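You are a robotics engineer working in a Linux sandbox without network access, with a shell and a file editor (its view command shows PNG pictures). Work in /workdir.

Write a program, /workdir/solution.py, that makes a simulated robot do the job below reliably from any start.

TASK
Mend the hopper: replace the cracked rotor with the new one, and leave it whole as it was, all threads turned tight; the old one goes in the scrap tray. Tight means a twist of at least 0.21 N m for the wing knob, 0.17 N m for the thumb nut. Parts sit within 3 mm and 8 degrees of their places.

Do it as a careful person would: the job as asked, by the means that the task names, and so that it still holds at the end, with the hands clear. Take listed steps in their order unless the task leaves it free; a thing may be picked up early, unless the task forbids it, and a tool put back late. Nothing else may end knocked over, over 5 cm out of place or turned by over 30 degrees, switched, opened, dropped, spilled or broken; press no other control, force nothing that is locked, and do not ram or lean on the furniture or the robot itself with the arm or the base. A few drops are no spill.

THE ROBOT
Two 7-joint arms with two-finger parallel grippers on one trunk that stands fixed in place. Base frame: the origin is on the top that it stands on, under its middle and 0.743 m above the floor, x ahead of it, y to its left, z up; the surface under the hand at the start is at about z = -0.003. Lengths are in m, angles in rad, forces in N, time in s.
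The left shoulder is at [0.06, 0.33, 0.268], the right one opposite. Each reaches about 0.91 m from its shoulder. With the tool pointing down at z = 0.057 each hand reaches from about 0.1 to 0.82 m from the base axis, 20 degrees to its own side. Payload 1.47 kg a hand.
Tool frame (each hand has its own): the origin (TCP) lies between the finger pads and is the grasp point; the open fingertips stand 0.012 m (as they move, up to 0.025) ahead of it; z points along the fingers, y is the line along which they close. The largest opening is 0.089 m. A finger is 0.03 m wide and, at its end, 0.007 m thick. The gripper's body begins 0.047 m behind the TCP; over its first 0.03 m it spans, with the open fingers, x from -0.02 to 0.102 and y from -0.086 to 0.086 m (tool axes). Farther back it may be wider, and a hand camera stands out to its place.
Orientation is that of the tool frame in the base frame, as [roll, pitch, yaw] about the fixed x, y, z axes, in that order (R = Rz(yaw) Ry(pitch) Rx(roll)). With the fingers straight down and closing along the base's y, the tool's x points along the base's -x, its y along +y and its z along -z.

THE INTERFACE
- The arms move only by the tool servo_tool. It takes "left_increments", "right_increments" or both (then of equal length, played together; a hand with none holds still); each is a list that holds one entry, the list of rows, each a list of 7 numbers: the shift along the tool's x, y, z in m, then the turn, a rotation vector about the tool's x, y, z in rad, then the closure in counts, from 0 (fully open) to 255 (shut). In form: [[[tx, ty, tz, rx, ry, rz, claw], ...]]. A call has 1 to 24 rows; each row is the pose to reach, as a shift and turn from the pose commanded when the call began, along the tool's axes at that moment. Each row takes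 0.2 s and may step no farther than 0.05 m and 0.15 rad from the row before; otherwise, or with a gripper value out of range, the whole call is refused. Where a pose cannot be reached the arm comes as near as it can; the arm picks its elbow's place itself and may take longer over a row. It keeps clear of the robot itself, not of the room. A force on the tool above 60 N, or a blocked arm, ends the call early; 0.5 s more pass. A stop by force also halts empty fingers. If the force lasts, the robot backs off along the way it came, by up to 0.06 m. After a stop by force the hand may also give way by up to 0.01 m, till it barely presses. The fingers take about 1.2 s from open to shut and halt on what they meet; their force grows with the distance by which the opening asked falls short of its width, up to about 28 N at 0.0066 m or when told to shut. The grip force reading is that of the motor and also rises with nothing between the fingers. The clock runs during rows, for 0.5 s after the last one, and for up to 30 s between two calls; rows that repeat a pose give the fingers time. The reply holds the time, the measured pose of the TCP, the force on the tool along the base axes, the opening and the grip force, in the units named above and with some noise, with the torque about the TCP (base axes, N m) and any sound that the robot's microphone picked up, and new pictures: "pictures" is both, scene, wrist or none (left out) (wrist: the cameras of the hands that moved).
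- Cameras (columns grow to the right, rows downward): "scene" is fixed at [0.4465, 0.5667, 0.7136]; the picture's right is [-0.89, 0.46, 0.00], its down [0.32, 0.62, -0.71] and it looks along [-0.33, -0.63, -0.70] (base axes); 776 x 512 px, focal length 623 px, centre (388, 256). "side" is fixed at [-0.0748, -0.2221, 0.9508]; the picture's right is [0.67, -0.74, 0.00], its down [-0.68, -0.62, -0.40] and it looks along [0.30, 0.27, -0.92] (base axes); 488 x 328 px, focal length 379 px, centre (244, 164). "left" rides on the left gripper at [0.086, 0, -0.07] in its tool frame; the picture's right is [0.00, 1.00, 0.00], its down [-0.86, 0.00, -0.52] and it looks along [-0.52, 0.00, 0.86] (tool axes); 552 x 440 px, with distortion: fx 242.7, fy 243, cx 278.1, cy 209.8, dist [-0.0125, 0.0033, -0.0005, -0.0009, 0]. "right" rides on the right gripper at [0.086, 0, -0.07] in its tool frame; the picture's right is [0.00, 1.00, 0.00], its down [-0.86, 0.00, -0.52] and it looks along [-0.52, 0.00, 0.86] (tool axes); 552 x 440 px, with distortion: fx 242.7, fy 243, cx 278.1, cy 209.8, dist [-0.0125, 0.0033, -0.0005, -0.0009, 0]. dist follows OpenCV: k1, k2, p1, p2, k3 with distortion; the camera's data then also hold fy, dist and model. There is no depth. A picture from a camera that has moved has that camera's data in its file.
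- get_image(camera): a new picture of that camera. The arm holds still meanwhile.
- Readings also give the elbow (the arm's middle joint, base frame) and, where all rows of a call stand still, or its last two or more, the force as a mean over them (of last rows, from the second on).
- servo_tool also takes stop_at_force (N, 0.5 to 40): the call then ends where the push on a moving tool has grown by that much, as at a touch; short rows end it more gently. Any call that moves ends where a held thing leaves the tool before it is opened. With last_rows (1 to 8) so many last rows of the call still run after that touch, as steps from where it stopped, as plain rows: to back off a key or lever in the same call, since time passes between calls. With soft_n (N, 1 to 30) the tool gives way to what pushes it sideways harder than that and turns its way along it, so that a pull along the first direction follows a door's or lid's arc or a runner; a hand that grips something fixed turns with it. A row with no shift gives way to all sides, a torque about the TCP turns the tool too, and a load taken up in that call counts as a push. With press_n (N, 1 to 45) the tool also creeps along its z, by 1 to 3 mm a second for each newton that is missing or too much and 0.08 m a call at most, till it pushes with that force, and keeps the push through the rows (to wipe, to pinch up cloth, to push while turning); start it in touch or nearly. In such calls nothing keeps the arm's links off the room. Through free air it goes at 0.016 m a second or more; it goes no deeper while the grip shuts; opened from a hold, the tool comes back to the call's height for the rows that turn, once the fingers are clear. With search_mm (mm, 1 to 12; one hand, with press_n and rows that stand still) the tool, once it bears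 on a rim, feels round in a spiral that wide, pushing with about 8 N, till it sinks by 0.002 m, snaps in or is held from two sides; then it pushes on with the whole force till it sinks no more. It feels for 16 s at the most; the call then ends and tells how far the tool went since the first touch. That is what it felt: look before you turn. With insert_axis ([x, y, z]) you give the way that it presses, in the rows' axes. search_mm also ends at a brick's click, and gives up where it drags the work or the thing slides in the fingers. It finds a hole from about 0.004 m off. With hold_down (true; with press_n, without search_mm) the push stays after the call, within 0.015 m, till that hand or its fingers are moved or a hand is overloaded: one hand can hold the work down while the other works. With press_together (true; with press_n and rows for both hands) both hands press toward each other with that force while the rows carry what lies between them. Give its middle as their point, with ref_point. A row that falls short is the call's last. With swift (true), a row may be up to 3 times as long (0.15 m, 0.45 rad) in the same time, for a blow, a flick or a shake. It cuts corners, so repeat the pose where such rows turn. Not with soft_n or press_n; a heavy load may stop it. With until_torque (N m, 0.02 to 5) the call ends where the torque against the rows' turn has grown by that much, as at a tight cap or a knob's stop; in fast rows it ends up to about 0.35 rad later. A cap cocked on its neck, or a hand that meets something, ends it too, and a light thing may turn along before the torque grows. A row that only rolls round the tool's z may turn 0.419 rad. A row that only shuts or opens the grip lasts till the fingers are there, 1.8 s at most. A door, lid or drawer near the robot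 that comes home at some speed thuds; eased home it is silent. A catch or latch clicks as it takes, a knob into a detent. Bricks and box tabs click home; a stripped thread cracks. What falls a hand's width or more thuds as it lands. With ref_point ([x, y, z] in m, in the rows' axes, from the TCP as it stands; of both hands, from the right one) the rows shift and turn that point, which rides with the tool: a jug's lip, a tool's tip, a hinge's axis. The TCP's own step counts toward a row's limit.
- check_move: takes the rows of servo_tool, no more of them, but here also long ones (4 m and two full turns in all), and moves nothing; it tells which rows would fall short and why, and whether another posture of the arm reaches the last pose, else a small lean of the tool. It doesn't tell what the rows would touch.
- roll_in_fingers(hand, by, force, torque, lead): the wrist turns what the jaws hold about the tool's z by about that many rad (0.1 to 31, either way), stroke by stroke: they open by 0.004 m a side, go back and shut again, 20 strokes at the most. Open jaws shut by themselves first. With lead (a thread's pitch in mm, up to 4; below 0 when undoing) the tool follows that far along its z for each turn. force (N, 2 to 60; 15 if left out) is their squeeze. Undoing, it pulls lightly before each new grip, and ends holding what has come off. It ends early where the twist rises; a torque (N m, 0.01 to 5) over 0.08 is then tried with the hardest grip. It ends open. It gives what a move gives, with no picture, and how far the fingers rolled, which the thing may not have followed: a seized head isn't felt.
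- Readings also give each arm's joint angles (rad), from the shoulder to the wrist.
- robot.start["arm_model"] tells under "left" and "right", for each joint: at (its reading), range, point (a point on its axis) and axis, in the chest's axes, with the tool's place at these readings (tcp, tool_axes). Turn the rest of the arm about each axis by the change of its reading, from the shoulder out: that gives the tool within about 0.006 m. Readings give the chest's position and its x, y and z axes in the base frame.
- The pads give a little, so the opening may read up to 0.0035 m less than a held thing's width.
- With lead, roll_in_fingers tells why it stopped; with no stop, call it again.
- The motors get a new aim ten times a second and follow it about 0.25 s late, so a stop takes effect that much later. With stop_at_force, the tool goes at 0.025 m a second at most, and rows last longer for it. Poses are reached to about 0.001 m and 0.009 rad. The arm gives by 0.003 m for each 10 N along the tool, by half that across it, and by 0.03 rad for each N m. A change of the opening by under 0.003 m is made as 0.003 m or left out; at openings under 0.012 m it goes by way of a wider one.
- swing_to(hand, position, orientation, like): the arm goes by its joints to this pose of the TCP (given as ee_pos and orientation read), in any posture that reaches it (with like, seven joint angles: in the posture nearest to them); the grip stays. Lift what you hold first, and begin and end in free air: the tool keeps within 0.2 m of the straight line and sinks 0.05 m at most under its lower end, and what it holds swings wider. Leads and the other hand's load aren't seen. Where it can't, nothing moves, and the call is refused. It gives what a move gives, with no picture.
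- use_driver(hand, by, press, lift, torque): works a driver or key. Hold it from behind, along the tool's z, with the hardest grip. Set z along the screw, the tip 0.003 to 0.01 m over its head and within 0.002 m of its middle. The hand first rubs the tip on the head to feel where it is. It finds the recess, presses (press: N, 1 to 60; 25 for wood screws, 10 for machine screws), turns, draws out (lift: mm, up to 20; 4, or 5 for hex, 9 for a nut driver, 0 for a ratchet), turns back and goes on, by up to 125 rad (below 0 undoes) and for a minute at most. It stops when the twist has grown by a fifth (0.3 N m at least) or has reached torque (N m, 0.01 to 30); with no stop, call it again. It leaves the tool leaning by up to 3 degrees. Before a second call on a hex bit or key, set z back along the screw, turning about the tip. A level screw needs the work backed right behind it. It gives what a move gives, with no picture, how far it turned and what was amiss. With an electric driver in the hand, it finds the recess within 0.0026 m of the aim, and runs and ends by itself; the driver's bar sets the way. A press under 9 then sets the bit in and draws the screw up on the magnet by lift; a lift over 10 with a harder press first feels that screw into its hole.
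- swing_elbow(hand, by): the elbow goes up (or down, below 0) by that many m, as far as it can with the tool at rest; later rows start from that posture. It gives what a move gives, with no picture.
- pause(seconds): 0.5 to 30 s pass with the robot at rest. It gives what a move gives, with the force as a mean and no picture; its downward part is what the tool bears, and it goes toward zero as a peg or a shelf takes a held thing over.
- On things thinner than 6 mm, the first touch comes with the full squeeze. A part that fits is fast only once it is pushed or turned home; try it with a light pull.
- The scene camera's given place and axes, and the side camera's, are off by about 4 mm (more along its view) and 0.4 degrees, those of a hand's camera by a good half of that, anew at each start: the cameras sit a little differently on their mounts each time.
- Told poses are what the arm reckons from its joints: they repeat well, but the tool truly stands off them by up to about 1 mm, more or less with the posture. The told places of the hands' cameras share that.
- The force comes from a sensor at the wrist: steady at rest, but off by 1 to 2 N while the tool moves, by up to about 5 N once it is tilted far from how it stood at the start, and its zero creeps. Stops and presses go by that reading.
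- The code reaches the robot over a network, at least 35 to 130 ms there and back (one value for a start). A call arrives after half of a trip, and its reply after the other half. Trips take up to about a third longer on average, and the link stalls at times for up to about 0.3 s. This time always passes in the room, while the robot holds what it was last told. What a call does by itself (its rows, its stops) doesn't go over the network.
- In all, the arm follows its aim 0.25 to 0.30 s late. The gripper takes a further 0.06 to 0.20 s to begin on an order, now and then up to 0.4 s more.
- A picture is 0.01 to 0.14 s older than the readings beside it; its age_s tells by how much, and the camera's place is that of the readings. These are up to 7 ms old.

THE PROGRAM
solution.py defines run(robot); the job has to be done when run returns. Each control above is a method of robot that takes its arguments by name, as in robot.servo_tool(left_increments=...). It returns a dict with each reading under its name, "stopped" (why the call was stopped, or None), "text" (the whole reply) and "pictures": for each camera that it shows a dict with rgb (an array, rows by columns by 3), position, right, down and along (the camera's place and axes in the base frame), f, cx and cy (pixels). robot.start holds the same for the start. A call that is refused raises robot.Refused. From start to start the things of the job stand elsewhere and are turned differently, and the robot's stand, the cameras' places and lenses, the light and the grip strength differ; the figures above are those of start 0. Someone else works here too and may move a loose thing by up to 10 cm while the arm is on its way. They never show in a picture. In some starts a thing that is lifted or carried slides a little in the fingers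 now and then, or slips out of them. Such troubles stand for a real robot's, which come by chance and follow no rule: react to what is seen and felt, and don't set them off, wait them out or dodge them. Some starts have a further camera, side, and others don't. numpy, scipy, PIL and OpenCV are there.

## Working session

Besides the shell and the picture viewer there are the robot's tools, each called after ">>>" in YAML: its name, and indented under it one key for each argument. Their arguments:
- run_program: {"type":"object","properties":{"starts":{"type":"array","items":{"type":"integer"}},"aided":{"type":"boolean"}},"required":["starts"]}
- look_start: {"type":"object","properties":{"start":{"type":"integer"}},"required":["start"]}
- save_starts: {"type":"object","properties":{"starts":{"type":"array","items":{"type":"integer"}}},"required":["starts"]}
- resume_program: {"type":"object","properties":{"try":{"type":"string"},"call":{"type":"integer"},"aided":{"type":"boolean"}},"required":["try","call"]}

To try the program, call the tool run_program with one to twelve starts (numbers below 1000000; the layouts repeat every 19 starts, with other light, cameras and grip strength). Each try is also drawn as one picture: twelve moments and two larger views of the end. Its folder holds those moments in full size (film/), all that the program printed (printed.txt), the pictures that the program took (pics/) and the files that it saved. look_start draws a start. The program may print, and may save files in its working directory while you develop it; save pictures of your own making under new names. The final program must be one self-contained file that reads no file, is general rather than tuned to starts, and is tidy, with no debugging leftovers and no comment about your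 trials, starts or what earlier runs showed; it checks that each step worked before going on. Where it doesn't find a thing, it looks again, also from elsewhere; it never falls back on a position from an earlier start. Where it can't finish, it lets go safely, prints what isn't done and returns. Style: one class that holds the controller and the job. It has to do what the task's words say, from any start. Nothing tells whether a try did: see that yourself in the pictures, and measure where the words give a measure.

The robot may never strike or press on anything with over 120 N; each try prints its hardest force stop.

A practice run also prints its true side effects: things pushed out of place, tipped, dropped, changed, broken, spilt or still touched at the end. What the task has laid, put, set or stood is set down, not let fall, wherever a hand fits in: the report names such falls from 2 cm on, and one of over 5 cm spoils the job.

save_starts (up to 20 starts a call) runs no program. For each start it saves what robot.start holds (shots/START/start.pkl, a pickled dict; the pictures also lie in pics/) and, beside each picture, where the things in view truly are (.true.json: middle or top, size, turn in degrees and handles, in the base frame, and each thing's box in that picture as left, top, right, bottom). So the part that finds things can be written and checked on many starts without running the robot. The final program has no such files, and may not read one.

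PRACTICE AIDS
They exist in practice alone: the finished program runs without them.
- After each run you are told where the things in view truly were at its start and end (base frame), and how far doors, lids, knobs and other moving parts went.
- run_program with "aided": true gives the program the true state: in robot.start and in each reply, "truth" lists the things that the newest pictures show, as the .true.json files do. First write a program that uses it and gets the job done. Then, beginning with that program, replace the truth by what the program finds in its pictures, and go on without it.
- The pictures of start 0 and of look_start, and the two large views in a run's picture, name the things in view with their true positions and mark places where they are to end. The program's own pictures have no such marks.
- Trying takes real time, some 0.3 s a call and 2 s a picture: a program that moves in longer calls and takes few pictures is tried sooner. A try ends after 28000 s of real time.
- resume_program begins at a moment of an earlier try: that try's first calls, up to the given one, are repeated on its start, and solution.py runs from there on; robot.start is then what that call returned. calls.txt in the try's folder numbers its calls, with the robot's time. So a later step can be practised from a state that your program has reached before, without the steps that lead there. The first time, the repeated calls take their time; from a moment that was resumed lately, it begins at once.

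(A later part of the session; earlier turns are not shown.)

```bash
cd /workdir; sed -n 830,1240p dev/core.py
```

```text
        """The things' solids in the base frame; those of a tilted thing are drawn round it."""
        rows = [np.empty((0, 9))]
        for thing in things:
            if thing.pose is not None:
                solids, cos, sin = self.scale * thing.solids, abs(thing.pose[2, 2]), norm(thing.pose[2, :2])
                middles = apply(thing.pose, np.c_[solids[:, :2], solids[:, 3:5].mean(axis=1)])
                half, wide = (solids[:, 4] - solids[:, 3]) / 2, solids[:, 2] + solids[:, 7]
                up, out = half * cos + wide * sin, half * sin
                rows.append(np.c_[middles[:, :2], solids[:, 2] + out, middles[:, 2] - up,
                                  middles[:, 2] + up, solids[:, 5] - out, solids[:, 6:8],
                                  np.full(len(solids), heading_of(thing.pose))])
        return np.vstack(rows)

    def stand(self):
        """The robot's mast, and then the arms' pedestals, as solids."""
        mast = [solid(0.065, -1, 0.075), solid(0.04, -1, 0.12, at=(0.055, 0)), solid(0.03, -1, 2)]
        return np.array(mast + [solid(radius, -1, top, at=arm.points[0, :2])
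                                for arm in self.arms.values()
                                for radius, top in ((0.06, 0.34), (0.085, 0.012))])

    @staticmethod
    def on_map(grid, points):
        cells = (points[:, :2] - MAP_CORNER).T / MAP_STEP
        return ndimage.map_coordinates(grid, cells, order=1, mode="nearest")

    def gaps(self, hand, angles, opening=None, skip=()):
        """The distances from each piece of the arm, and of its load, to each obstacle.

        With an opening given, the hand is at work and its fingertips may skim what lies under them.
        """
        tool, points, _ = self.links(hand, angles)
        forearm = np.r_[np.linspace(points[3], points[5], 4), points[6:]]
        balls = hand_balls(opening or self.read("finger_gap"))
        balls = np.r_[np.c_[apply(tool, balls[:, :3]), balls[:, 3]], np.c_[forearm, [0.045] * 5]]
        tips, forearm = slice(12), slice(len(balls) - 5, len(balls))
        if self.held and not opening:
            load = apply(tool @ inv(self.grip), self.scale * self.held.outline[::2, [0, 1, 4]])
            balls = np.r_[balls, np.c_[load, np.full(len(load), 0.005)]]
        other = -self.arms[hand].points[0, 1]
        parked = solid(0.13, PARK[1] - 0.03, 2, at=(PARK[0], other)), solid(0.07, 0.3, 2, at=(0.06, other))
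        solids = np.r_[self.stand(), parked, [solid(9, -1, self.table)],
                       self.solids(self.all_but(self.held, *skip))]
        out, over = beside(balls[:, None], solids), balls[:, 2:3] - solids[:, 4]
        gaps = np.max([out - solids[:, 2], solids[:, 5] - out, over, solids[:, 3] - balls[:, 2:3]], 0)
        gaps[forearm, 3:7] = 1  # the robot itself keeps its arms off the pedestals
        if opening:
            gaps[tips][over[tips] > 0.0032] = 1
        if self.room is not None:
            heights = balls[:, 2] - self.table
            low = np.maximum(self.on_map(self.room, balls), heights - 0.015)
            slope = 0 if any(thing.astray for thing in self.things) else SLOPE  # walls don't lean
            tall = self.on_map(self.tall_room, balls[:, :2] - np.outer(heights, (slope, 0)))
            gaps = np.c_[gaps, np.where(balls[:, 3] > 0.019, low, 1), np.maximum(tall, heights - TALLEST)]
        return gaps - balls[:, 3:]

    def span(self, part, way, tool):
        """From and to which angle, counted the way that a part is turned, its strokes go."""
        askew = way * ((heading_of(self.base.pose) - heading_of(tool) + np.pi / 2) % np.pi - np.pi / 2)
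        return np.clip(part.thread.span, -part.thread.window - askew, part.thread.window - askew)

    def sweep(self, part, way, tool):
        """Between which angles the tool turns to do up (way 1) or undo (way -1) a part."""
        if not (way and part.thread):
            return 0, 0
        return way * (self.span(part, way, tool) + (0, part.thread.spare if way > 0 else 0))

    def rate(self, hand, tool, part=None, way=0, opening=0.045):
        """How well a pose suits for work, mostly by its clearance; with a way, on the hopper."""
        arm, angles = self.arms[hand], self.posture(hand, tool)
        if angles is None or self.barred(hand, tool):
            return -1
        sweep = self.sweep(part, way, tool)
        rolls = np.linspace(*sweep, 1 + int(np.ceil(np.ptp(sweep) / 0.42)))
        rolls = angles[6] + rolls * np.sign(arm.axes[6] @ arm.tool[:3, 2])
        if abs(rolls).max() > arm.limits[6, 1] - 0.02:
            return -1
        skip = [part, *self.hopper()] if way else [part]
        clear = min(self.gaps(hand, np.r_[angles[:6], roll], opening, skip).min() for roll in rolls)
        score = min(AMPLE, clear, 5 * clear - 0.012)
        blinded = self.bowl.seated and apart(tool @ frame(EYE), self.base.pose) < 0.05
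        stretch = max(0, norm(tool[:2, 3] - arm.points[0, :2]) - 0.62)
        turning = abs(angles[6] - self.reply[f"{hand}_joint angles"][6])
        cramp = np.ptp(part.thread.span) - np.ptp(self.span(part, way, tool)) if any(sweep) else 0
        return (score - 0.018 * (hand != "left") - 0.008 * blinded - 0.3 * stretch
                - 0.0005 * turning - 0.03 * cramp)

    def grip_frame(self, part, grip, turn=0, lean=0):
        """The tool in the part's frame; it leans about the middle of where the pads touch."""
        offset, heading = grip
        tips = part.tip_height - (0 if part.seated else 1.5)
        pads = (0, offset * self.scale, tips * self.scale + 0.006 + 0.008 * abs(lean))
        return backed(spin(turn) @ downward(pads, heading) @ leaning(lean), TIP - 0.006)

    def choose_grasp(self, part, way=-1, prospects=None):
        """The best hand and grip. Prospects tell how well each of them suits the part's seat."""
        way = way if part.seated else 0
        turns = min(part.loose_turns, part.seat_turns, key=len) if way else part.loose_turns
        leans = [0, 0.25, -0.25, 0.45, -0.45, 0.65, -0.65]
        if way or prospects:
            leans = leans[:3 if part is self.new else 1]
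        best = None
        for lean in leans:
            if best and best.score > 0.02 - 0.02 * abs(lean):
                break
            for hand, (number, grip), turn in product(HANDS, enumerate(part.grips), turns):
                grip = self.grip_frame(part, grip, turn, lean)
                score = self.rate(hand, part.pose @ grip, part, way) - 0.02 * abs(lean)
                if prospects:
                    score = min(score, prospects[hand, number]) + 0.01 * score
                if best is None or score > best.score + 0.0002:
                    best = Record(score=score, hand=hand, grip=grip,
                                  opening=part.width * self.scale + 0.018,
                                  sweep=self.sweep(part, way, part.pose @ grip))
        return best

    def choose_pinch(self, part):
        """The best way to take a small part, however it lies, with a corner of the pads."""
        lines = ring(1, min(2 * part.symmetry, 24), [])[:, :2] @ part.pose[:3, :2].T
        lines = [*lines[abs(lines[:, 2]) < abs(lines[:, 2]).min() + 0.1]]
        lines += [side * part.pose[:3, 2] for side in (1, -1) if abs(part.pose[2, 2]) < 0.2]
        cloud, plans = self.cloud(part, part.pose), []
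        foot = (*self.middle(part)[:2], max(cloud[:, 2].min(), self.table) + 0.001)
        for hand, line, lean in product(HANDS, lines, (0, -0.15, -0.35, 0.3, 0.6, 0.9, LEANS[1])):
            side = np.copysign(1, lean)
            tool = (downward(foot, np.arctan2(-line[0], line[1]))
                    @ frame((0.0064 * lean - 0.005 * side, 0, 0), (0, lean, 0))
                    @ frame((side * PAD, 0, -TIP)))
            across = apply(inv(tool), cloud)[:, 1]
            tool = tool @ frame((0, (across.min() + across.max()) / 2, 0))
            plan = Record(score=1, hand=hand, grip=inv(part.pose) @ tool,
                          opening=np.ptp(across) + 0.011, sweep=(0, 0))
            for distance in (0, 0.015, 0.035, 0.07):
                if plan.score > -0.05:
                    score = self.rate(hand, backed(tool, distance), part, opening=plan.opening)
                    plan.score = min(plan.score, score, 0.004 + 0.1 * score)
            plan.score += 0.1 * plan.opening - 0.005 * self.rest(part, plan.grip)[0]
            plans.append(plan)
        return max(plans, key=lambda plan: plan.score)

    def rest(self, part, grip):
        """How far a part held like this falls short of standing on the table, and its pose then."""
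        balls, options = hand_balls(0.03), []
        tools = [leaning(np.pi + lean) for lean in np.linspace(*LEANS, 38)]
        upright = [frame()] if -grip[2, 2] > np.cos(LEANS[1] + 0.01) else []
        for pose in upright + [tool @ inv(grip) for tool in tools]:
            tool, foot = pose @ grip, self.cloud(part, pose)[:, 2].min()
            drop = max(0, foot - (apply(tool, balls[:, :3])[:, 2] - balls[:, 3]).min())
            flaw = tilt_of(pose) + 60 * drop + 0.1 * (1 + tool[2, 2])
            options.append((flaw, frame((*-pose[:2, 3], drop - foot)) @ pose))
        return min(options, key=lambda option: option[0])

    def barred(self, hand, tool):
        return any(hand == other and apart(pose, tool) < 0.03
                   and angle_between(pose, tool) < 0.18 for other, pose in self.out_of_reach)

    def best_turn(self, pose, turns, grip, *work):
        """Of the ways to turn a gripped part about the plumb line, the one that suits the arm best."""
        poses = [frame(pose[:3, 3], (0, 0, turn)) @ frame(-pose[:3, 3]) @ pose for turn in turns]
        scores = [self.rate(self.hand, pose @ grip, *work) for pose in poses]
        return max(scores), poses[np.argmax(np.array(scores) > max(scores) - 0.0002)]

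    def free_spot(self, part, grip, hands):
        """A pose for a gripped part on bare table, near by and in easy reach of these hands."""
        spots = np.mgrid[0.2:0.56:0.02, -0.34:0.62:0.02].reshape(2, -1).T
        solids = np.r_[self.stand(), self.solids(self.all_but(self.held))]
        room = (beside(spots[:, None], solids) - solids[:, 2]).min(axis=1)
        room = np.minimum(room, self.on_map(self.room, spots)) - self.radius(part)
        wanted, leeway = (0.12, 0.1) if part.astray and part.lumps else (0.04, 0.2)
        cost = norm(spots - part.pose[:2, 3], axis=1) + 10 * np.maximum(wanted - room, 0)
        for hand in hands:
            reach = norm(spots - self.arms[hand].points[0, :2], axis=1)
            cost += 10 * np.maximum(abs(reach - 0.46) - leeway, 0)
        options, (_, rest) = [], self.rest(part, grip)
        for _ in range(25):
            spot = spots[cost.argmin()]
            score, pose = self.best_turn(frame((*spot, self.table)) @ rest, angles_round(12), grip)
            options.append((score - 0.03 * cost.min(), pose))
            if score > 0.025:
                break
            cost[norm(spots - spot, axis=1) < 0.045] = np.inf
        return max(options, key=lambda option: option[0])[1]

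    # ---- Looking over the table ----

    def survey(self):
        """Find everything, each time afresh and from slightly other places."""
        self.room, self.table, self.arms["left"].mount = None, 0.0, frame()
        self.bare[:] = False
        for thing in self.things:
            thing.pose, thing.seated, thing.astray = None, False, False
        for hand in HANDS:
            self.hand = hand
            self.move(at_least(self.tool(), 0.42))
        self.park()
        self.hand, offset = "left", spiral(self.surveys, 0.025)
        self.surveys += 1
        self.set_gap(FULL_GAP)
        views = self.look_round(offset @ downward(place, np.pi) for place in SURVEY)
        self.discover_hopper(views)
        self.discover_tray(views)
        self.discover_rotor(views)
        self.map_table(views)
        views += self.look_round(self.round_hopper())
        self.feel_table()
        self.calibrate(views, scale_doubt=0.02)
        self.discover_tray(views)
        self.discover_rotor(views)
        self.map_table(views)
        self.recover(self.new)

    def look_round(self, poses):
        pictures = []
        for pose in poses:
            self.travel(pose)
            pictures.append(self.picture())
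        arm = self.arms[self.hand]
        if arm.white is None:
            upper = [view.rgb[:len(view.rgb) // 2:4, ::4].reshape(-1, 3) for view in pictures]
            arm.white = 2 * np.median(np.vstack(upper), axis=0).astype(np.float32)
        return [self.develop(view) for view in pictures]

    def round_hopper(self):
        x, y = self.base.pose[:2, 3]
        heading = np.arctan2(*(self.arms[self.hand].points[0, :2] - (x, y))[::-1])
        for turn in (-1.6, 0, 1.6):
            poses = [downward((x, y, z), heading + turn + more)
                     for z in (0.2, 0.25, 0.3) for more in (0, 0.4, -0.4)]
            yield max(poses, key=lambda pose: round(self.rate(self.hand, pose), 2))

    def calibrate(self, views, scale_doubt=0.0):
        arm, before = self.arms[self.hand], [thing.pose for thing in self.things]
        doubt = ON_TABLE + CAMERA_DOUBT + [scale_doubt]
        if self.fit(self.hopper(), views, doubt, 12) < GOOD_MATCH:
            arm.mount = frame()
            self.restore(self.things, before)
            raise RuntimeError("the hopper does not match its pictures")
        arm.calibrated = True

    def assemble(self, pose, parts):
        self.base.pose, self.base.seated = pose, True
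        for part in parts:
            part.pose, part.seated = self.seat(part), True

    def discover_hopper(self, views):
        """Find the bowl's rim, which tells the place and size, then how the hopper is turned."""
        rim = make_thing("rim", [self.bowl.outline[:60]], [], 360)
        found = []
        for self.scale in np.arange(0.0009, 0.00122, 0.00004):
            rim.pose = frame((0.3, 0.05, self.table + self.scale * self.bowl.seat[2]))
            found.append((*self.candidates([rim], views, 0.4, 0.003)[0], self.scale))
        _, motion, self.scale = max(found, key=lambda candidate: candidate[0])
        self.assemble(frame((0.3, 0.05, self.table)) @ motion, (self.bowl, *self.nuts))
        self.shift(self.hopper(), self.candidates(self.hopper(), views, 0.006, 0.003)[0][1])
        doubt = [0.004, 0.004, 0.006, 0, 0, 0.1] + CAMERA_DOUBT + [0.04]
        if self.fit(self.hopper(), views, doubt, 8) < GOOD_MATCH:
            raise RuntimeError("the hopper is not to be seen")
        self.assemble(self.base.pose, (self.knob, self.old))
        self.table = self.base.pose[2, 3]

    def discover_tray(self, views):
        """The tray is the largest patch that is yellow in most views."""
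        step, height = 0.0015, 0.022
        cells = np.moveaxis(np.mgrid[0:0.6:step, -0.5:0.6:step], 0, -1)
        patch = True
        for level in (0.008, height):
            layers = [self.flatten(view, cells, self.table + level) for view in views]
            yellow = sum(seen & (colours[..., YELLOW] > 0.2) for colours, seen in layers)
            patch &= yellow > 0.6 * sum(seen for _, seen in layers)
        labels, _ = ndimage.label(ndimage.binary_opening(patch, iterations=2))
        areas = np.bincount(labels.ravel(), minlength=2)[1:] * step ** 2
        if areas.max() < 0.01:
            raise RuntimeError("the scrap tray is not to be seen")
        middle, sides, angle = cv2.minAreaRect(cells[labels == 1 + areas.argmax()].astype(np.float32))
        self.things = self.all_but(self.tray)
        self.tray = make_tray(*np.array([*sides, 2 * height]) / 2 / self.scale)
        self.tray.pose = frame((*middle, self.table)) @ spin(np.radians(angle))
        self.things.append(self.tray)

    def discover_rotor(self, views):
        if self.new.pose is None:
            self.new.pose = frame((0.25, 0.1, self.table))
        self.new.astray = self.search([self.new], views, 0.5) < GOOD_MATCH

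    def map_table(self, views):
        """Bare table is smooth and grey over wide stretches, and adjoins the known things."""
        cells = MAP_CORNER + MAP_STEP * np.moveaxis(np.indices(MAP_CELLS), 0, -1)
        solids = np.r_[self.stand(), self.solids(self.things)]
        to_known = (beside(cells[:, :, None], solids) - solids[:, 2]).min(axis=2)
        disc = cv2.getStructuringElement(cv2.MORPH_ELLIPSE, (21, 21))
        for view in views:
            grey, *tints = cv2.split(cv2.GaussianBlur(view.colours, (0, 0), 1.2))
            plain = cv2.morphologyEx(grey, cv2.MORPH_GRADIENT, np.ones((3, 3))) < 0.02
            plain &= np.abs(tints).max(axis=0) < 0.12 * grey ** 2
            stretches = ndimage.label(cv2.erode(cv2.medianBlur(plain * view.mask, 3), disc))[0]
            pixels = self.project(view, np.dstack([cells, np.full(MAP_CELLS, self.table)]))
            labels = self.sample(cv2.dilate(stretches.astype(np.uint16), disc), pixels, nearest=True)
            self.bare |= (labels > 0) & np.isin(labels, labels[to_known < 0.005])
        clutter = ndimage.binary_opening(~self.bare & (to_known > 0.025), iterations=2, border_value=1)
        tall = ndimage.binary_opening(clutter & (cells[..., 0] > 0.15), np.ones((13, 13)))
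        distance = ndimage.distance_transform_edt
        self.room, self.tall_room = (MAP_STEP * (distance(~taken) - distance(taken))
                                     for taken in (clutter, tall))

    def feel_table(self):
        """Touch bare table with the shut fingers, and set everything at that height."""
        self.set_gap(0.012)
        grip = downward((0, 0, TIP), 0)
        goal = self.free_spot(self.knob, grip, {self.hand}) @ grip
        self.travel(raised(goal, 0.04))
        if abs(self.touch_down(goal, 0.016)) > 0.015:
            raise RuntimeError("the table is not where it seems to be")
        rise = self.tool()[2, 3] - TIP - self.table
        self.table += rise
        for thing in self.things:
            thing.pose = raised(thing.pose, rise)

    # ---- Seeing ----

    def picture(self):
        self.note(self.robot.pause(seconds=0.5))
        self.arms[self.hand].weights.append(self.read("ft_force")[2])
        shot = self.robot.get_image(camera=self.hand)["pictures"][self.hand]
        camera = frame(shot["position"])
        camera[:3, :3] = np.transpose([shot["right"], shot["down"], shot["along"]])
        return Record(rgb=shot["rgb"], camera=camera, focal=(shot["f"], shot.get("fy", shot["f"])),
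                      centre=(shot["cx"], shot["cy"]), lens=shot.get("dist", np.zeros(5)),
                      arm=self.arms[self.hand], tool=self.tool(), gap=self.read("finger_gap"))

    def develop(self, view):
        """Add to a picture its colour channels, and a mask of what the hand leaves in sight."""
        red, green, blue = cv2.split(cv2.GaussianBlur(view.rgb / view.arm.white, (0, 0), 0.6))
        view.colours = np.dstack([np.sqrt((red + green + blue) / 3 + 0.02), blue - red,
                                  (red + green) / 2 - blue, red - (green + blue) / 2])
        mask, inner = np.ones(view.rgb.shape[:2], np.uint8), view.gap / 2 + 0.002
        tip = TIP - 0.0135 * (view.gap / FULL_GAP) ** 3.5
        blocks = [((-0.016, 0.016), (inner, inner + 0.006), (-0.02, tip)),
                  ((-0.016, 0.016), (inner, inner + 0.013), (-0.03, tip - 0.028)),
                  ((-0.018, 0.018), (inner, inner + 0.022), (-0.055, tip - 0.048)),
                  ((-0.02, 0.02), (0, 0.086), (-0.07, -0.044))]
        for side, block in product((1, -1), blocks):
            corners = self.project(view, apply(view.tool, np.array([*product(*block)]) * (1, side, 1)))
            cv2.fillConvexPoly(mask, cv2.convexHull(corners.round().astype(np.int32)), 0)
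        view.mask = cv2.erode(mask, np.ones((5, 5)), borderValue=0)
        return view

    def snap(self):
        return self.develop(self.picture())

    @staticmethod
    def project(view, points, nudge=np.eye(4)):
        local = apply(inv(view.camera @ view.arm.mount @ nudge), points)
        x, y = (local[..., axis] / np.maximum(local[..., 2], 0.01) for axis in (0, 1))
        k1, k2, p1, p2, k3 = view.lens
        square = np.minimum(x * x + y * y, 4)
        radial = 1 + square * (k1 + square * (k2 + square * k3))
        bent = [x * radial + 2 * p1 * x * y + p2 * (square + 2 * x * x),
                y * radial + 2 * p2 * x * y + p1 * (square + 2 * y * y)]
        return np.stack(bent, axis=-1) * view.focal + view.centre

    @staticmethod
    def sample(image, pixels, nearest=False):
        mode = cv2.INTER_NEAREST if nearest else cv2.INTER_LINEAR
        return cv2.remap(image, pixels.astype(np.float32), None, mode)

    def flatten(self, view, cells, height):
        """A picture's colours on a level grid, and which of its cells are in sight."""
        pixels = self.project(view, np.dstack([cells, np.full(cells.shape[:2], height)]))
        return self.sample(view.colours, pixels), self.sample(view.mask, pixels, nearest=True) > 0

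    def all_but(self, *some):
        return [thing for thing in self.things if not any(thing is other for other in some)]

    def hopper(self):
        return [thing for thing in self.things if thing.seated]

    def radius(self, thing):
        return self.scale * norm(thing.outline[:, :2], axis=1).max()

    def middle(self, part):
        return apply(part.pose, self.scale * np.array([0, 0, part.middle]))

    def cloud(self, part, pose):
        """Points all round a part."""
        profile = [(radius, height) for radius, *ends in part.solids[:, 2:5] for height in ends]
        clouds = [points for points, _ in part.lumps] or [lathed(*profile)]
        return apply(pose, self.scale * np.vstack(clouds))

    def shift(self, things, motion, growth=0.0):
        """Move things together, turning them about the foot of the first."""
        origin = things[0].pose[:3, 3].copy()
        for thing in things:
            spread = frame(growth * (thing.pose[:3, 3] - origin) - origin)
            thing.pose = frame(origin) @ motion @ spread @ thing.pose
        self.scale *= 1 + growth

    def outline(self, things):
        """Feet, tops and normals of the things' outlines in the base frame, colours and signs."""
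        feet, tops = (np.vstack([apply(t.pose, self.scale * t.outline[:, [0, 1, column]])
                                 for t in things]) for column in (4, 5))
        normals = np.vstack([t.outline[:, 2:4] @ t.pose[:3, :2].T for t in things])
        colours, signs = np.vstack([t.outline[:, 6:] for t in things]).astype(int).T
        return feet, tops, normals, colours, signs

    def rims(self, thing, view):
        """Rows along an upright thing's outline: point, tangent, normal, top, colour, sign."""
        feet, tops, normals, colours, signs = self.outline([thing])
        facing = (normals * (view.camera[:3, 3] - tops)).sum(axis=1, keepdims=True) * thing.pose[2, 2] > 0
        return np.c_[np.where(facing, feet, tops), np.cross(thing.pose[:3, 2], normals), normals,
                     np.maximum(feet, tops)[:, 2], colours, signs]

    def silhouette(self, thing, view):
```

```bash
cd /workdir; sed -n 1240,1621p dev/core.py; cat dev/debug.py dev/drop.py dev/ed.py
```

```text
    def silhouette(self, thing, view):
        """The same rows along the silhouette of a thing's lumps, however it lies."""
        sight = apply(inv(thing.pose), view.camera[:3, 3])
        rows, hulls = [], []
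        for cloud, face in thing.lumps:
            if face and face * sight[2] < 0.4 * norm(sight):
                continue
            cloud = apply(thing.pose, self.scale * cloud)
            pixels = self.project(view, cloud).astype(np.float32)
            order = cv2.convexHull(pixels, returnPoints=False).ravel()
            loop = np.r_[order, order[0]]
            run = np.r_[0, np.cumsum(norm(np.diff(pixels[loop], axis=0), axis=1))]
            shares = angles_round(12 if face else 32) / (2 * np.pi)
            points, ahead = (np.transpose([np.interp((shares + more) * run[-1], run, values)
                                           for values in cloud[loop].T]) for more in (0.01, 0.011))
            normals = (points - cloud.mean(axis=0)) * (-100 if face else 100)
            rows.append(np.c_[points, 1e4 * (ahead - points), normals, points[:, 2],
                              np.tile((thing.colour, 1, face), (len(points), 1))])
            hulls += [] if face else [pixels[order]]
        rows = np.vstack(rows)
        free = [max(cv2.pointPolygonTest(hull, pixel, True) for hull in hulls) < 0.1
                for pixel in self.project(view, rows[:, :3]).tolist()]
        return rows[free | (rows[:, -1] != 0), :-1]

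    def hidden(self, points, tops, eye, but=()):
        """Which points lie behind a solid that is taller than their own edge."""
        solids = self.solids(t for t in self.all_but(*but) if t.pose is not None and not t.astray)
        slopes = (eye - points)[:, :2] / np.maximum(eye[2] - points[:, 2:], 1e-3)
        levels = np.linspace(solids[:, 3], solids[:, 4], 4)[:, None]
        rises = np.maximum(np.minimum(levels, eye[2]) - points[:, 2:], 0.002)
        out = beside(points[:, None, :2] + rises[..., None] * slopes[:, None], solids)
        return ((solids[:, 4] > tops[:, None] + 0.0025) & (out.min(axis=0) < solids[:, 2] + 0.001)
                & (out.max(axis=0) > solids[:, 5])).any(axis=1)

    def match(self, things, view, reach):
        """For each point of the outlines, the edge in the picture within reach (pixels) of it."""
        rows = np.vstack([(self.silhouette if t.lumps else self.rims)(t, view) for t in things])
        points, tangents, normals = np.split(rows[:, :9], 3, axis=1)
        colours, signs = rows[:, 10:].astype(int).T
        pixels = self.project(view, points)
        along = self.project(view, points + 1e-4 * tangents) - pixels
        along /= norm(along, axis=1, keepdims=True) + 1e-12
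        across = along[:, ::-1] * (1, -1)
        outward = self.project(view, points + 1e-4 * normals) - pixels
        across *= np.sign((across * outward).sum(axis=1, keepdims=True))
        seen = self.sample(view.mask, pixels[None], nearest=True)[0] > 0
        seen &= ~self.hidden(points, rows[:, 9], view.camera[:3, 3], [t for t in things if t.lumps])

        offsets, each = np.arange(-reach - 1.5, reach + 1.51, 0.5), np.arange(len(points))
        lines = pixels[:, None] + offsets[:, None] * across[:, None]
        profiles = sum(self.sample(view.colours, lines + side * along[:, None])
                       for side in (-1, 0, 1)) / 3
        steps, offsets = profiles[:, :-4] - profiles[:, 4:], offsets[3:-3]
        steps = np.where(signs[:, None], steps[each, :, colours] * signs[:, None],
                         np.hypot(steps[..., GREY], 0.4 * steps[..., YELLOW]))
        before, here, after = steps[:, :-2], steps[:, 1:-1], steps[:, 2:]
        peaks = np.where((here >= before) & (here > after) & (here > 0.02), here, 0)
        best = each, np.argmax(np.sqrt(peaks) / (1 + (offsets / reach) ** 2), axis=1)
        bend = np.minimum(before[best] - 2 * here[best] + after[best], -1e-6)
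        miss = offsets[best[1]] + 0.25 * np.clip((before[best] - after[best]) / bend, -1, 1)
        return Record(view=view, points=points, across=across, seen=seen, miss=miss,
                      edges=pixels + miss[:, None] * across,
                      weights=seen * peaks[best] / (peaks[best] + 0.04))

    def fit(self, things, views, doubt, reach=6):
        """Move things together till their outlines lie on edges; give the share that does.

        The doubt may go on, after the pose, with the camera's mount and the scale.
        """
        doubt = np.r_[doubt, np.zeros(13 - len(doubt))]
        units = np.diag(doubt)[doubt > 0]
        total = np.zeros(len(units))
        for reach in np.geomspace(reach, 2, 5):
            matches = [self.match(things, view, reach) for view in views]
            origin = things[0].pose[:3, 3]
            misses = self.misses(matches, origin, np.zeros(13))
            slopes = np.transpose([(self.misses(matches, origin, 1e-3 * unit) - misses) / 1e-3
                                   for unit in units])
            strengths = np.concatenate([match.weights for match in matches])
            step = np.zeros(len(units))
            for width in np.geomspace(reach / 2, max(0.4, reach / 8), 10):
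                weighted = slopes.T * strengths / (1 + ((misses + slopes @ step) / width) ** 2)
                step = -np.linalg.solve(weighted @ slopes + np.eye(len(units)), weighted @ misses + total)
            total += step
            change = step @ units
            self.shift(things, frame(change[:3], change[3:6]), change[12])
            views[0].arm.mount = views[0].arm.mount @ frame(change[6:9], change[9:12])
        matches = [self.match(things, view, 2) for view in views]
        slack = 2 if things[0] is self.tray else 0.9
        hits = sum(((match.weights > 0) & (abs(match.miss) < slack)).sum() for match in matches)
        return hits / max(sum(match.seen.sum() for match in matches), 25)

    def misses(self, matches, origin, change):
        motion, nudge = frame(origin + change[:3], change[3:6]), frame(change[6:9], change[9:12])
        misses = []
        for match in matches:
            points = apply(motion, (1 + change[12]) * (match.points - origin))
            misses.append(((self.project(match.view, points, nudge) - match.edges) * match.across).sum(1))
        return np.concatenate(misses)

    def candidates(self, things, views, span, step=0.002):
        """The level motions, up to span, that lay the outlines best along edges, with scores."""
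        _, tops, normals, colours, _ = self.outline(things)
        origin = things[0].pose[:3, 3]
        spokes, normals = (tops - origin)[:, :2] @ (1, 1j) / step, normals[:, :2] @ (1, 1j)
        rim, half = int(abs(spokes).max()) + 2, int(span / step)
        cells = origin[:2] + step * (np.moveaxis(np.indices([2 * (rim + half) + 1] * 2), 0, -1) - rim - half)
        layers, layer_of = np.unique(np.c_[tops[:, 2].round(3), colours], axis=0, return_inverse=True)
        fields = np.zeros((len(layers), *cells.shape[:2]), np.complex64)
        for (field, (height, colour)), view in product(zip(fields, layers), views):
            flat, seen = self.flatten(view, cells, height)
            down, right = np.gradient(cv2.GaussianBlur(flat[..., int(colour)], (0, 0), 1))
            slope = (down + 1j * right) * ndimage.binary_erosion(seen, iterations=2)
            field += slope ** 2 / (abs(slope) ** 2 + 0.015 ** 2)
        count = int(np.ceil(2 * np.pi / things[0].symmetry * rim / 2))
        turns = (np.arange(count) - count // 2) * 2 * np.pi / things[0].symmetry / count
        scores = np.zeros((count, 2 * half + 1, 2 * half + 1), np.float32)
        for score, rotor in zip(scores, np.exp(1j * turns)):
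            for layer, spoke, normal in zip(layer_of.ravel(), spokes * rotor, normals * rotor):
                row, column = rim + round(spoke.real), rim + round(spoke.imag)
                window = fields[layer, row:row + len(score), column:column + len(score)]
                score += (window * np.complex64(np.conj(normal) ** 2)).real
        best = scores.max(axis=0)
        peaks = np.argwhere(best == ndimage.maximum_filter(best, 9))
        peaks = sorted(map(tuple, peaks), key=lambda peak: -best[peak])[:5]
        return [(best[peak], frame((*step * (np.array(peak) - half), 0))
                 @ spin(turns[scores[:, peak[0], peak[1]].argmax()])) for peak in peaks]

    def search(self, things, views, span):
        """Put things where they match best within span, if they match well; give how well."""
        before = [thing.pose for thing in things]
        best = self.fit(things, views, ON_TABLE) * self.plausible(things[0])
        poses = [thing.pose for thing in things]
        if best < 0.7:
            self.restore(things, before)
            for _, motion in self.candidates(things, views, span):
                self.restore(things, before)
                self.shift(things, motion)
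                quality = self.fit(things, views, ON_TABLE)
                if quality > best and self.plausible(things[0]):
                    best, poses = quality, [thing.pose for thing in things]
        self.restore(things, poses if best >= GOOD_MATCH else before)
        return best

    @staticmethod
    def restore(things, poses):
        for thing, pose in zip(things, poses):
            thing.pose = pose

    def plausible(self, thing):
        """A thing is neither sunk in the table nor where its twin is known to be."""
        twins = [other for other in self.all_but(thing) if other.pose is not None
                 and np.array_equal(other.outline, thing.outline)]
        return (self.cloud(thing, thing.pose)[:, 2].min() > self.table - 0.004
                and all(apart(twin.pose, thing.pose) > 1.8 * self.radius(thing) for twin in twins))

    def locate(self, thing, *views):
        """Bring the place of a thing, or of the hopper that it sits on, up to date."""
        if not thing.seated:
            return self.search([thing], views, 0.12) >= GOOD_MATCH
        plain = [part for part in self.hopper() if part is not self.knob]
        knob = inv(self.base.pose) @ self.knob.pose
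        if self.search(plain, views, 0.12) < GOOD_MATCH:
            return False
        for part in (self.base, self.bowl):
            if self.bowl.seated:
                self.fit([part], views, 0.1 * np.array(ON_TABLE), 3)
        if self.knob.seated:
            self.knob.pose = self.base.pose @ knob
        if thing is self.knob:
            self.shows(thing, *views)
        return True

    def shows(self, part, *views):
        """Tell whether a seated part is to be seen in its place, and measure the knob's turn."""
        place = part.pose
        turns = sorted(np.arange(-5, 7) * np.pi / 12, key=abs) if part is self.knob else [0]
        quality = self.best_of(part, views, [place @ spin(turn) for turn in turns], ON_TABLE)
        there = quality >= FAIR_MATCH and apart(part.pose, place) < 0.0025
        part.pose = place @ spin(there * (part is self.knob) * heading_of(inv(place) @ part.pose))
        return there

    def best_of(self, thing, views, guesses, doubt, reach=6):
        """Fit a thing from several first guesses; leave it at the best, and give how good it is."""
        results = []
        for thing.pose in guesses:
            quality = self.fit([thing], views, doubt, reach)
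            results.append((quality * self.plausible(thing), thing.pose))
        quality, thing.pose = max(results, key=lambda result: result[0])
        return quality

    def see_held(self, view):
        """Measure how the held part sits in the fingers; it may have slid or tipped in them.

        One view doesn't tell how far off a small part is, so one that has slid counts as astray.
        """
        part = self.held
        turns = (0, 0.18, -0.18, 0.36, -0.36) if part.symmetry < 100 else (0,)
        guesses = [part.pose @ spin(turn) for turn in turns]
        quality, pose = self.best_of(part, [view], guesses, ON_TABLE), part.pose
        slid = quality < 0.35 or apart(pose, guesses[0]) > 0.003
        part.astray |= bool(slid and part.lumps)
        if slid or not part.lumps:
            pads = backed(view.tool, 0.006 - TIP)
            tilts = (0, 0.2, -0.2, 0.4, -0.4) if quality < FAIR_MATCH else (0,)
            slides = [pads @ frame((x, 0, z), (0, tilt, 0)) @ inv(pads) for tilt in tilts
                      for x in (0, 0.005, -0.005, 0.01, -0.01) for z in (0, 0.007)]
            guesses = [pose] + [slide @ guess for slide in slides for guess in guesses]
            freely = self.best_of(part, [view], guesses, IN_HAND, 10)
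            change = inv(pose) @ part.pose
            off_level = abs(change[2, 3]) > 0.002 or tilt_of(change) > 0.055
            if freely > quality + (0 if off_level and not part.lumps else 0.2):
                quality, pose = freely, part.pose
        if quality >= FAIR_MATCH:
            self.grip = inv(pose) @ view.tool
        part.pose = view.tool @ inv(self.grip)

    # ---- Finding what is lost ----

    def glances(self, hand, poses):
        """Views from those of the poses that the hand gets to."""
        for pose in poses:
            load = self.held
            try:
                self.use(hand)
                if not load:
                    self.set_gap(FULL_GAP)
                self.travel(pose)
            except (RuntimeError, self.robot.Refused):
                if load:
                    raise
            else:
                yield self.snap()

    def lookouts(self, thing, hand):
        """Wide views, first round where a thing last was."""
        for place, heading in product([(*thing.pose[:2, 3], 0.28), *SURVEY], (np.pi, 1, -1)):
            poses = [frame((more, 0, 0)) @ downward(place, heading + turn)
                     for more in (0, 0.06, -0.06, -0.12) for turn in (0, 0.4, -0.4)]
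            clear = (pose for pose in poses if self.rate(hand, pose) > 0.005)
            yield from self.glances(hand, islice(clear, 1))

    def find(self, thing):
        if not any(self.locate(thing, view) for view in self.lookouts(thing, self.hand)):
            if thing is self.base or thing is self.tray:
                raise RuntimeError(f"the {thing.name} is not to be seen")
            self.lose(thing, f"the {thing.name} is not to be seen")

    def track_down(self, part):
        tried = []
        for place in self.leads(part):
            if len(tried) < 8 and all(norm(place - other) > 0.04 for other in tried):
                tried.append(place)
                if self.examine(part, place):
                    return
        raise RuntimeError(f"the {part.name} is not to be seen")

    def leads(self, part):
        """Where a stray part last was, then wherever it seems to show in wide views."""
        last, views = part.pose, []
        yield self.middle(part)
        for hand in HANDS:
            for view in self.lookouts(part, hand):
                views.append(view)
                self.map_table([view])
                if part.lumps:
< truncated lines 267-273 >
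... self.sightings(part, views, least=1)

    def examine(self, part, place):
        """Try to make out how a part lies, at or near a place; if it is far off, go closer."""
        found = False
        for _ in range(3):
            views, last = self.look_at(place, part), part.pose
            if views and norm(place[:2] - self.base.pose[:2, 3]) < 0.14:
                self.locate(self.base, *views)
            guesses = self.guesses(part, place, views) if views else []
            if not guesses or self.best_of(part, views, guesses, FALLEN, 10) < GOOD_MATCH:
                part.pose = last
                break
            found = True
            if norm(self.middle(part) - place) < 0.04:
                break
            place = self.middle(part)
        if found:
            self.take_stock(part)
        return found

    def look_at(self, place, part):
        """Up to three close views of a place from different sides, by the hand that gets there."""
        around = apply(frame(place), self.scale * lathed((12, 0))[::3])
        for hand in HANDS:
            options = []
            for heading, lean, distance in product(angles_round(12), (-0.2, 0.3), (0.07, 0.12, 0.18)):
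                pose = backed(downward(place, heading) @ leaning(lean), distance + self.radius(part))
                eye = apply(pose, np.array(EYE))
                blind = self.hidden(around, around[:, 2], eye).mean()
                if self.rate(hand, pose, opening=FULL_GAP) > 0.01 * (hand == "left"):
                    options.append((distance + 0.3 * blind + 0.05 * lean, heading, pose))
            chosen = []
            for _, heading, pose in sorted(options, key=lambda option: option[0]):
                if all(np.cos(heading - other) < 0.6 for other, _ in chosen):
                    chosen.append((heading, pose))
            if len(chosen) > 1:
                return [*islice(self.glances(hand, [pose for _, pose in chosen]), 3)]
        return []

    def sightings(self, part, views, least=2):
        """Places over the table where lines of sight to a part's colour meet, the best first."""
        rays = np.array([ray for view in views for ray in self.patches(part, view)]).reshape(-1, 6)
        eyes, ways, levels, places = rays[:, :3], rays[:, 3:], np.arange(0, 0.1, 0.002), []
        solids = self.solids(self.all_but(part))
        for eye, way in zip(eyes, ways):
            points = eye + np.outer((self.table + levels - eye[2]) / way[2], way)
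            misses = norm(np.cross(points[:, None] - eyes, ways), axis=2) / self.radius(part)
            support = np.exp(-4 * misses ** 2).sum(axis=1) - abs(levels - 0.01)
            place, level = points[support.argmax()], levels[support.argmax()]
            borne = level < 0.025 or (beside(place, solids) - solids[:, 2]).min() < 0.01
            if support.max() > least - 0.6 and level > 0.003 and borne and place[0] > -0.03:
                places.append((support.max(), place))
        return [place for _, place in sorted(places, key=lambda place: -place[0])]

    def patches(self, part, view):
        """Lines of sight to the patches of a part's colour and size that are no known thing."""
        tints = view.colours[..., 1:] / view.colours[..., :1] ** 2 * (1, 1.25, 1)
        tinted = view.mask * (tints.argmax(axis=2) + 1 == part.colour) * (tints.max(axis=2) > 0.3)
        for other in self.all_but(part):
            if other.colour == part.colour:
                feet, tops, normals, _, _ = self.outline([other])
                pixels = self.project(view, np.r_[feet, tops] + 0.008 * np.r_[normals, normals])
                cv2.fillConvexPoly(tinted, cv2.convexHull(pixels.round().astype(np.int32)), 0)
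        _, _, boxes, middles = cv2.connectedComponentsWithStats(cv2.medianBlur(tinted, 3))
        camera = view.camera @ view.arm.mount
        for area, middle in zip(boxes[1:, cv2.CC_STAT_AREA], middles[1:]):
            way = camera[:3, :3] @ (*(middle - view.centre) / view.focal, 1)
            depth = (camera[2, 3] - self.table) / max(-way[2], 1e-6)
            if 0.6 < np.sqrt(area) * depth / view.focal[0] / self.radius(part) < 4 and depth < 0.7:
                yield np.r_[camera[:3, 3], way / norm(way)]

    def guesses(self, part, place, views):
        """Poses in which a part may have come to rest near a place."""
        if part.lumps:
            tilts = [leaning(np.pi / 2)] + [frame(turn=(n * np.pi / 4, 0, 0)) for n in (0, 1, 2, 4)]
            return [backed(frame(middle, (0, 0, turn)) @ tilt, part.middle * self.scale)
                    for middle in self.sightings(part, views)[:2]
                    for tilt, turn in product(tilts, angles_round(12))]
        tilts = [frame(turn=tilt * spin(turn)[:3, 0]) for tilt in (0.25, 0.55) for turn in angles_round(8)]
        found = []
        for level, tilt in product((0.002, 0.012, 0.025, 0.04, 0.055, 0.07), [frame(), *tilts]):
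            part.pose = frame((*place[:2], self.table + level)) @ tilt
            if self.cloud(part, part.pose)[:, 2].min() > self.table - 0.01:
                start = part.pose
                for score, motion in self.candidates([part], views, 0.1, 0.003)[:2]:
                    part.pose = start
                    self.shift([part], motion)
                    found.append((score * self.plausible(part), part.pose))
        return [pose for _, pose in sorted(found, key=lambda guess: -guess[0])[:10]]

    def take_stock(self, part):
        """A part that is upright on its seat, or in the open, is no longer astray."""
        if tilt_of(part.pose) > 0.008 / self.radius(part) ** 0.75:
            return
        thread, proud, offset = part.thread, self.proud(part), inv(self.seat(part)) @ part.pose
        length = thread.length * self.scale if thread else 0
        square = np.cos(part.symmetry * heading_of(offset)) > np.cos(part.symmetry * 0.1)
        floor = self.table + 0.004 * (apart(part.pose, self.tray.pose) < 0.05)
        if norm(offset[:2, 3]) < 0.003 and -0.003 < proud < length + 0.0025 and (thread or square):
            if thread:
                thread.engaged = thread.turns * np.clip(1 - proud / length, 0, 1)
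            part.pose, part.seated, part.astray = self.seat(part), True, False
        elif abs(part.pose[2, 3] - floor) < 0.003:
            part.pose = frame((*part.pose[:2, 3], floor), (0, 0, heading_of(part.pose)))
            part.astray = bool(part.lumps) and self.choose_grasp(part).score < 0


def run(robot):
    HopperMender(robot).mend()


# ======== development layer ========
import pickle, time, os, sys, traceback
NAMES = {'hopper': 'hopper base', 'bowl': 'hopper bowl', 'new rotor': 'rotor'}
_print = print
def print(*a):
    open('log.txt', 'a').write('PRINT ' + ' '.join(map(str, a)) + '\n')
    if a[0].startswith(('Not done', 'The hopper')): _print(a[0][:50])
class Spy:
    def __init__(s, robot): s.r, s.start, s.Refused, s.n, s.m, s.truth, s.last = robot, robot.start, robot.Refused, 0, None, [], None
    def __getattr__(s, name):
        def call(**kw):
            if s.n > 2500: raise SystemError('watchdog')
            s.n += 1; who = [f.name for f in traceback.extract_stack()[:-1] if f.name not in ('play', 'move', 'picture', 'snap', 'wrapped')][-1]
            try: r = getattr(s.r, name)(**kw)
            except s.Refused as e: s.m.log(f'  !! {name} refused: {e}'); raise
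            h = s.m.hand
            if name == 'get_image': s.truth = r.get('truth', [])
            elif name == 'check_move':
                if 'every row' not in r['text']: s.m.log('  !! check ' + r['text'][:300].replace('\n', ' | '))
            elif name != 'pause':
                st = (r['stopped'] or '').replace('stopped in row', 'SR').replace('the force on the tool changed by as much as was asked', 'force').replace(f' ({h} hand)', '').split('; the commanded')[0]
                ex = [l for l in r['text'].split('\n') if l and not l.startswith(('left_', 'right_', 'stops so', 'chest', 't:', 'stopped', 'head')) and 'joints allow' not in l]
                R = Rotation.from_euler('xyz', r[h + '_orientation']).as_matrix()
                s.m.log(f"  #{s.n} {r['t']:.0f}s {who} {h[0]} {(np.array(r[h+'_ee_pos'])*1000).round(1).tolist()} y{np.degrees(heading_of(R)):.0f} F{r[h+'_ft_force']} Tz{r[h+'_torque'][2]} g{r[h+'_finger_gap']*1000:.1f}/{r[h+'_gripper_force']} {st} {'!! ' + str(ex) if ex else ''}".replace(', ', ','))
            return r
        return call
class Dev(HopperMender):
    def __init__(s, robot):
        super().__init__(robot); robot.m = s; s.nview = 0
    def log(s, t):
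        with open('log.txt', 'a') as f: f.write(t + '\n')
    def state(s): return {k: v for k, v in s.__dict__.items() if k not in ('robot', 'reply')}
    def attempt(s, text, step, *a):
        s.log(f'== {text} (call {s.robot.n})'); pickle.dump(s.state(), open(f'state_{s.robot.n}.pkl', 'wb'))
        def wrapped(*a):
            try: step(*a)
            except (RuntimeError, s.robot.Refused) as e: s.log(f'!! TROUBLE {e}'); raise
        return super().attempt(text, wrapped, *a)
    def picture(s):
        v = super().picture(); s.nview += 1; v.n = s.nview; v.truth = s.robot.truth
        os.makedirs('v', exist_ok=True); d = dict(v.__dict__); d['rgb'] = cv2.imencode('.png', v.rgb)[1]
        pickle.dump((s.state(), d), open(f'v/{v.n}.pkl', 'wb')); return v
    def err(s, t, v):
        T = [x for x in v.truth if x['name'] == NAMES.get(t.name, t.name) and 'centre' in x]
        if not T: return f'{t.name} at {(t.pose[:3,3]*1000).round()} no truth'
        hgt = t.solids[:, 4].max() * s.scale if t.name != 'wing knob' else 19.7 * s.scale; c = apply(t.pose, np.array([0, 0, hgt / 2]))
        x = min(T, key=lambda x: norm(c - x['centre'])); p = 360 / t.symmetry
        return f"{t.name} err {((c - x['centre'])*1000).round(1).tolist()} {(np.degrees(heading_of(t.pose)) - x['yaw'] + p/2) % p - p/2:.1f}d tilt {np.degrees(np.arccos(min(1,t.pose[2,2]))):.0f}/{x['tilt']}".replace(', ', ',')
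    def fit(s, things, views, *a, **k):
        q = super().fit(things, views, *a, **k); s.qs = getattr(s, 'qs', []) + [round(float(q), 2)]; return q
    def locate(s, t, v, *a, **k):
        s.qs = []; p = t.pose; ok = super().locate(t, v, *a, **k)
        s.log(f" v{v.n} locate {'' if ok else '!! FAILED '}{s.err(t, v)} moved {apart(p, t.pose)*1000:.1f} q{s.qs[:12]}"); return ok
    def see_held(s, v, *a, **k):
        s.qs = []; g = s.grip; r = super().see_held(v, *a, **k); d = (inv(s.grip) - inv(g))[:3, 3]
        s.log(f" v{v.n} held {s.err(s.held, v)} slid {(d*1000).round(1).tolist()} q{s.qs[0]}/{max(s.qs)}/{len(s.qs)}"); return r
    def calibrate(s, views, *a, **k):
        s.qs = []; super().calibrate(views, *a, **k); m = s.arms[s.hand].mount
        s.log(f" cal {s.hand} {s.err(s.base, views[-1])} q{s.qs} table {s.table*1000:.1f} s {s.scale*1000:.3f} mount {(m[:3,3]*1000).round(1)} {np.degrees(turn_of(m)).round(2)}")
    def wrench(s, *a):
        t = super().wrench(*a); s.log(' twists ' + ' '.join(f'{x*100:.0f}' for x in t)); return t
    def lower_to(s, h):
        r = super().lower_to(h); s.log(f" lower {r*1000:.1f}"); return r
    def choose_grasp(s, part, *a, **k):
        p = super().choose_grasp(part, *a, **k); T = part.pose @ p.grip
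        s.log(f" plan {part.name} {p.hand} score {p.score*1000:.0f} head {np.degrees(heading_of(T)):.0f} lean {np.degrees(np.arccos(np.clip(-T[2,2],-1,1))):.0f}"); return p
    def choose_pinch(s, part):
        p = super().choose_pinch(part); T = part.pose @ p.grip; f, R = s.rest(part, p.grip); lean = lambda T: np.degrees(np.arctan2(T[2, 0], -T[2, 2]))
        s.log(f" pinch {part.name} {p.hand} score {p.score*1000:.0f} head {np.degrees(heading_of(T)):.0f} lean {lean(T):.0f}>{lean(R @ p.grip):.0f} tilt {np.degrees(tilt_of(R)):.0f} w{p.opening*1000:.0f}"); return p
    def develop(s, v): s.robot.last = v; return super().develop(v)
    def examine(s, part, place):
        s.qs = []; n = s.nview; t = time.process_time(); ok = super().examine(part, place)
        s.log(f" v{n+1}-{s.nview} examine {(place*1000).round()} {'' if ok else 'NOT '}{s.err(part, s.robot.last)} q{max(s.qs[-10:] or [0])} seated {int(part.seated)} astray {int(part.astray)} {time.process_time()-t:.0f}s"); return ok
    def track_down(s, part):
        pickle.dump(s.state(), open(f'state_{s.robot.n}.pkl', 'wb')); s.log(f' track {s.robot.n}'); return super().track_down(part)
def resumed(robot, path):
    spy = Spy(robot); m = Dev.__new__(Dev); m.__dict__.update(pickle.load(open(path, 'rb'))); m.robot, m.reply, spy.m = spy, robot.start, m
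    spy.n = int(path.split('_')[-1][:-4]); return m
def run(robot):
    m = Dev(Spy(robot))
    try: m.mend(); m.log('END ' + str([(t['name'], t['centre'], t['tilt']) for c in ('scene', 'left') for t in robot.get_image(camera=c).get('truth', []) if t.get('tilt', 0) > 3]))
    except Exception: m.log(traceback.format_exc()); raise
class Dev(Dev):
    """lets parts fall at random moments"""
    def attempt(s, text, step, *a):
        rng = np.random.default_rng(int(abs(s.robot.start['left_ee_pos'][0]) * 1e4) + s.robot.n)
        odds = {'thumb nut': 0.6, 'wing knob': 0.6, 'bowl': 0.3}.get(a[0].name, 0.5) if a else 0
        s.drop = Record(n=rng.integers(0, 4), share=rng.uniform(0.3, 1), tilt=rng.uniform(-0.14, 0.14, 2), kick=rng.uniform(-0.012, 0.012, 2)) if rng.uniform() < odds else None
        return super().attempt(text, step, *a)
    def move(s, goal, *a, **k):
        d = getattr(s, 'drop', None)
        if d and s.held and 'stop_at_force' not in k:
            d.n -= 1
            if d.n < 0 or goal[2, 3] < s.tool()[2, 3] - 0.005:
                s.drop = None; way = inv(s.tool()) @ goal
                super().move(s.tool() @ frame(d.share * way[:3, 3], d.share * turn_of(way)), *a, **k)
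                s.log(f'DROP {s.held.name} at {(s.held.pose[:3, 3] * 1000).round()}'); f = 1 if s.held.lumps else 0.4
                s.play([frame((*d.kick * f * i / 2, 0), (*d.tilt * f * i * 0.7, 0)) for i in (1, 2)], gaps=s.read('finger_gap') + 0.02)
                s.play([frame()] * 3); s.set_gap(0)
        return super().move(goal, *a, **k)
import re
class Ed:
    def __init__(s, f='/workdir/dev/core.py'): s.f=f; s.t=open(f).read()
    def sub(s, a, b, n=1):
        assert s.t.count(a)>=1 and (n==0 or s.t.count(a)==n), (s.t.count(a), a); s.t=s.t.replace(a,b); return s
    def method(s, name, text):
        """replace a whole method (text may hold several, or be empty)"""
        m=re.search(r'(    @staticmethod\n)?    def %s\(.*?(?=\n    def |\n    @|\n    # ----|\n\ndef )'%name, s.t, re.S); assert m, name
        s.t=s.t[:m.start()]+(text.strip('\n')+'\n' if text.strip() else '')+s.t[m.end()+(0 if text.strip() else 1):]; return s
    def func(s, name, text):
        m=re.search(r'^def %s\(.*?(?=\n\n(def |class |# ))'%name, s.t, re.S|re.M); assert m, name
        s.t=s.t[:m.start()]+text.strip('\n')+'\n'+s.t[m.end():]; return s
    def save(s): open(s.f,'w').write(s.t)
```

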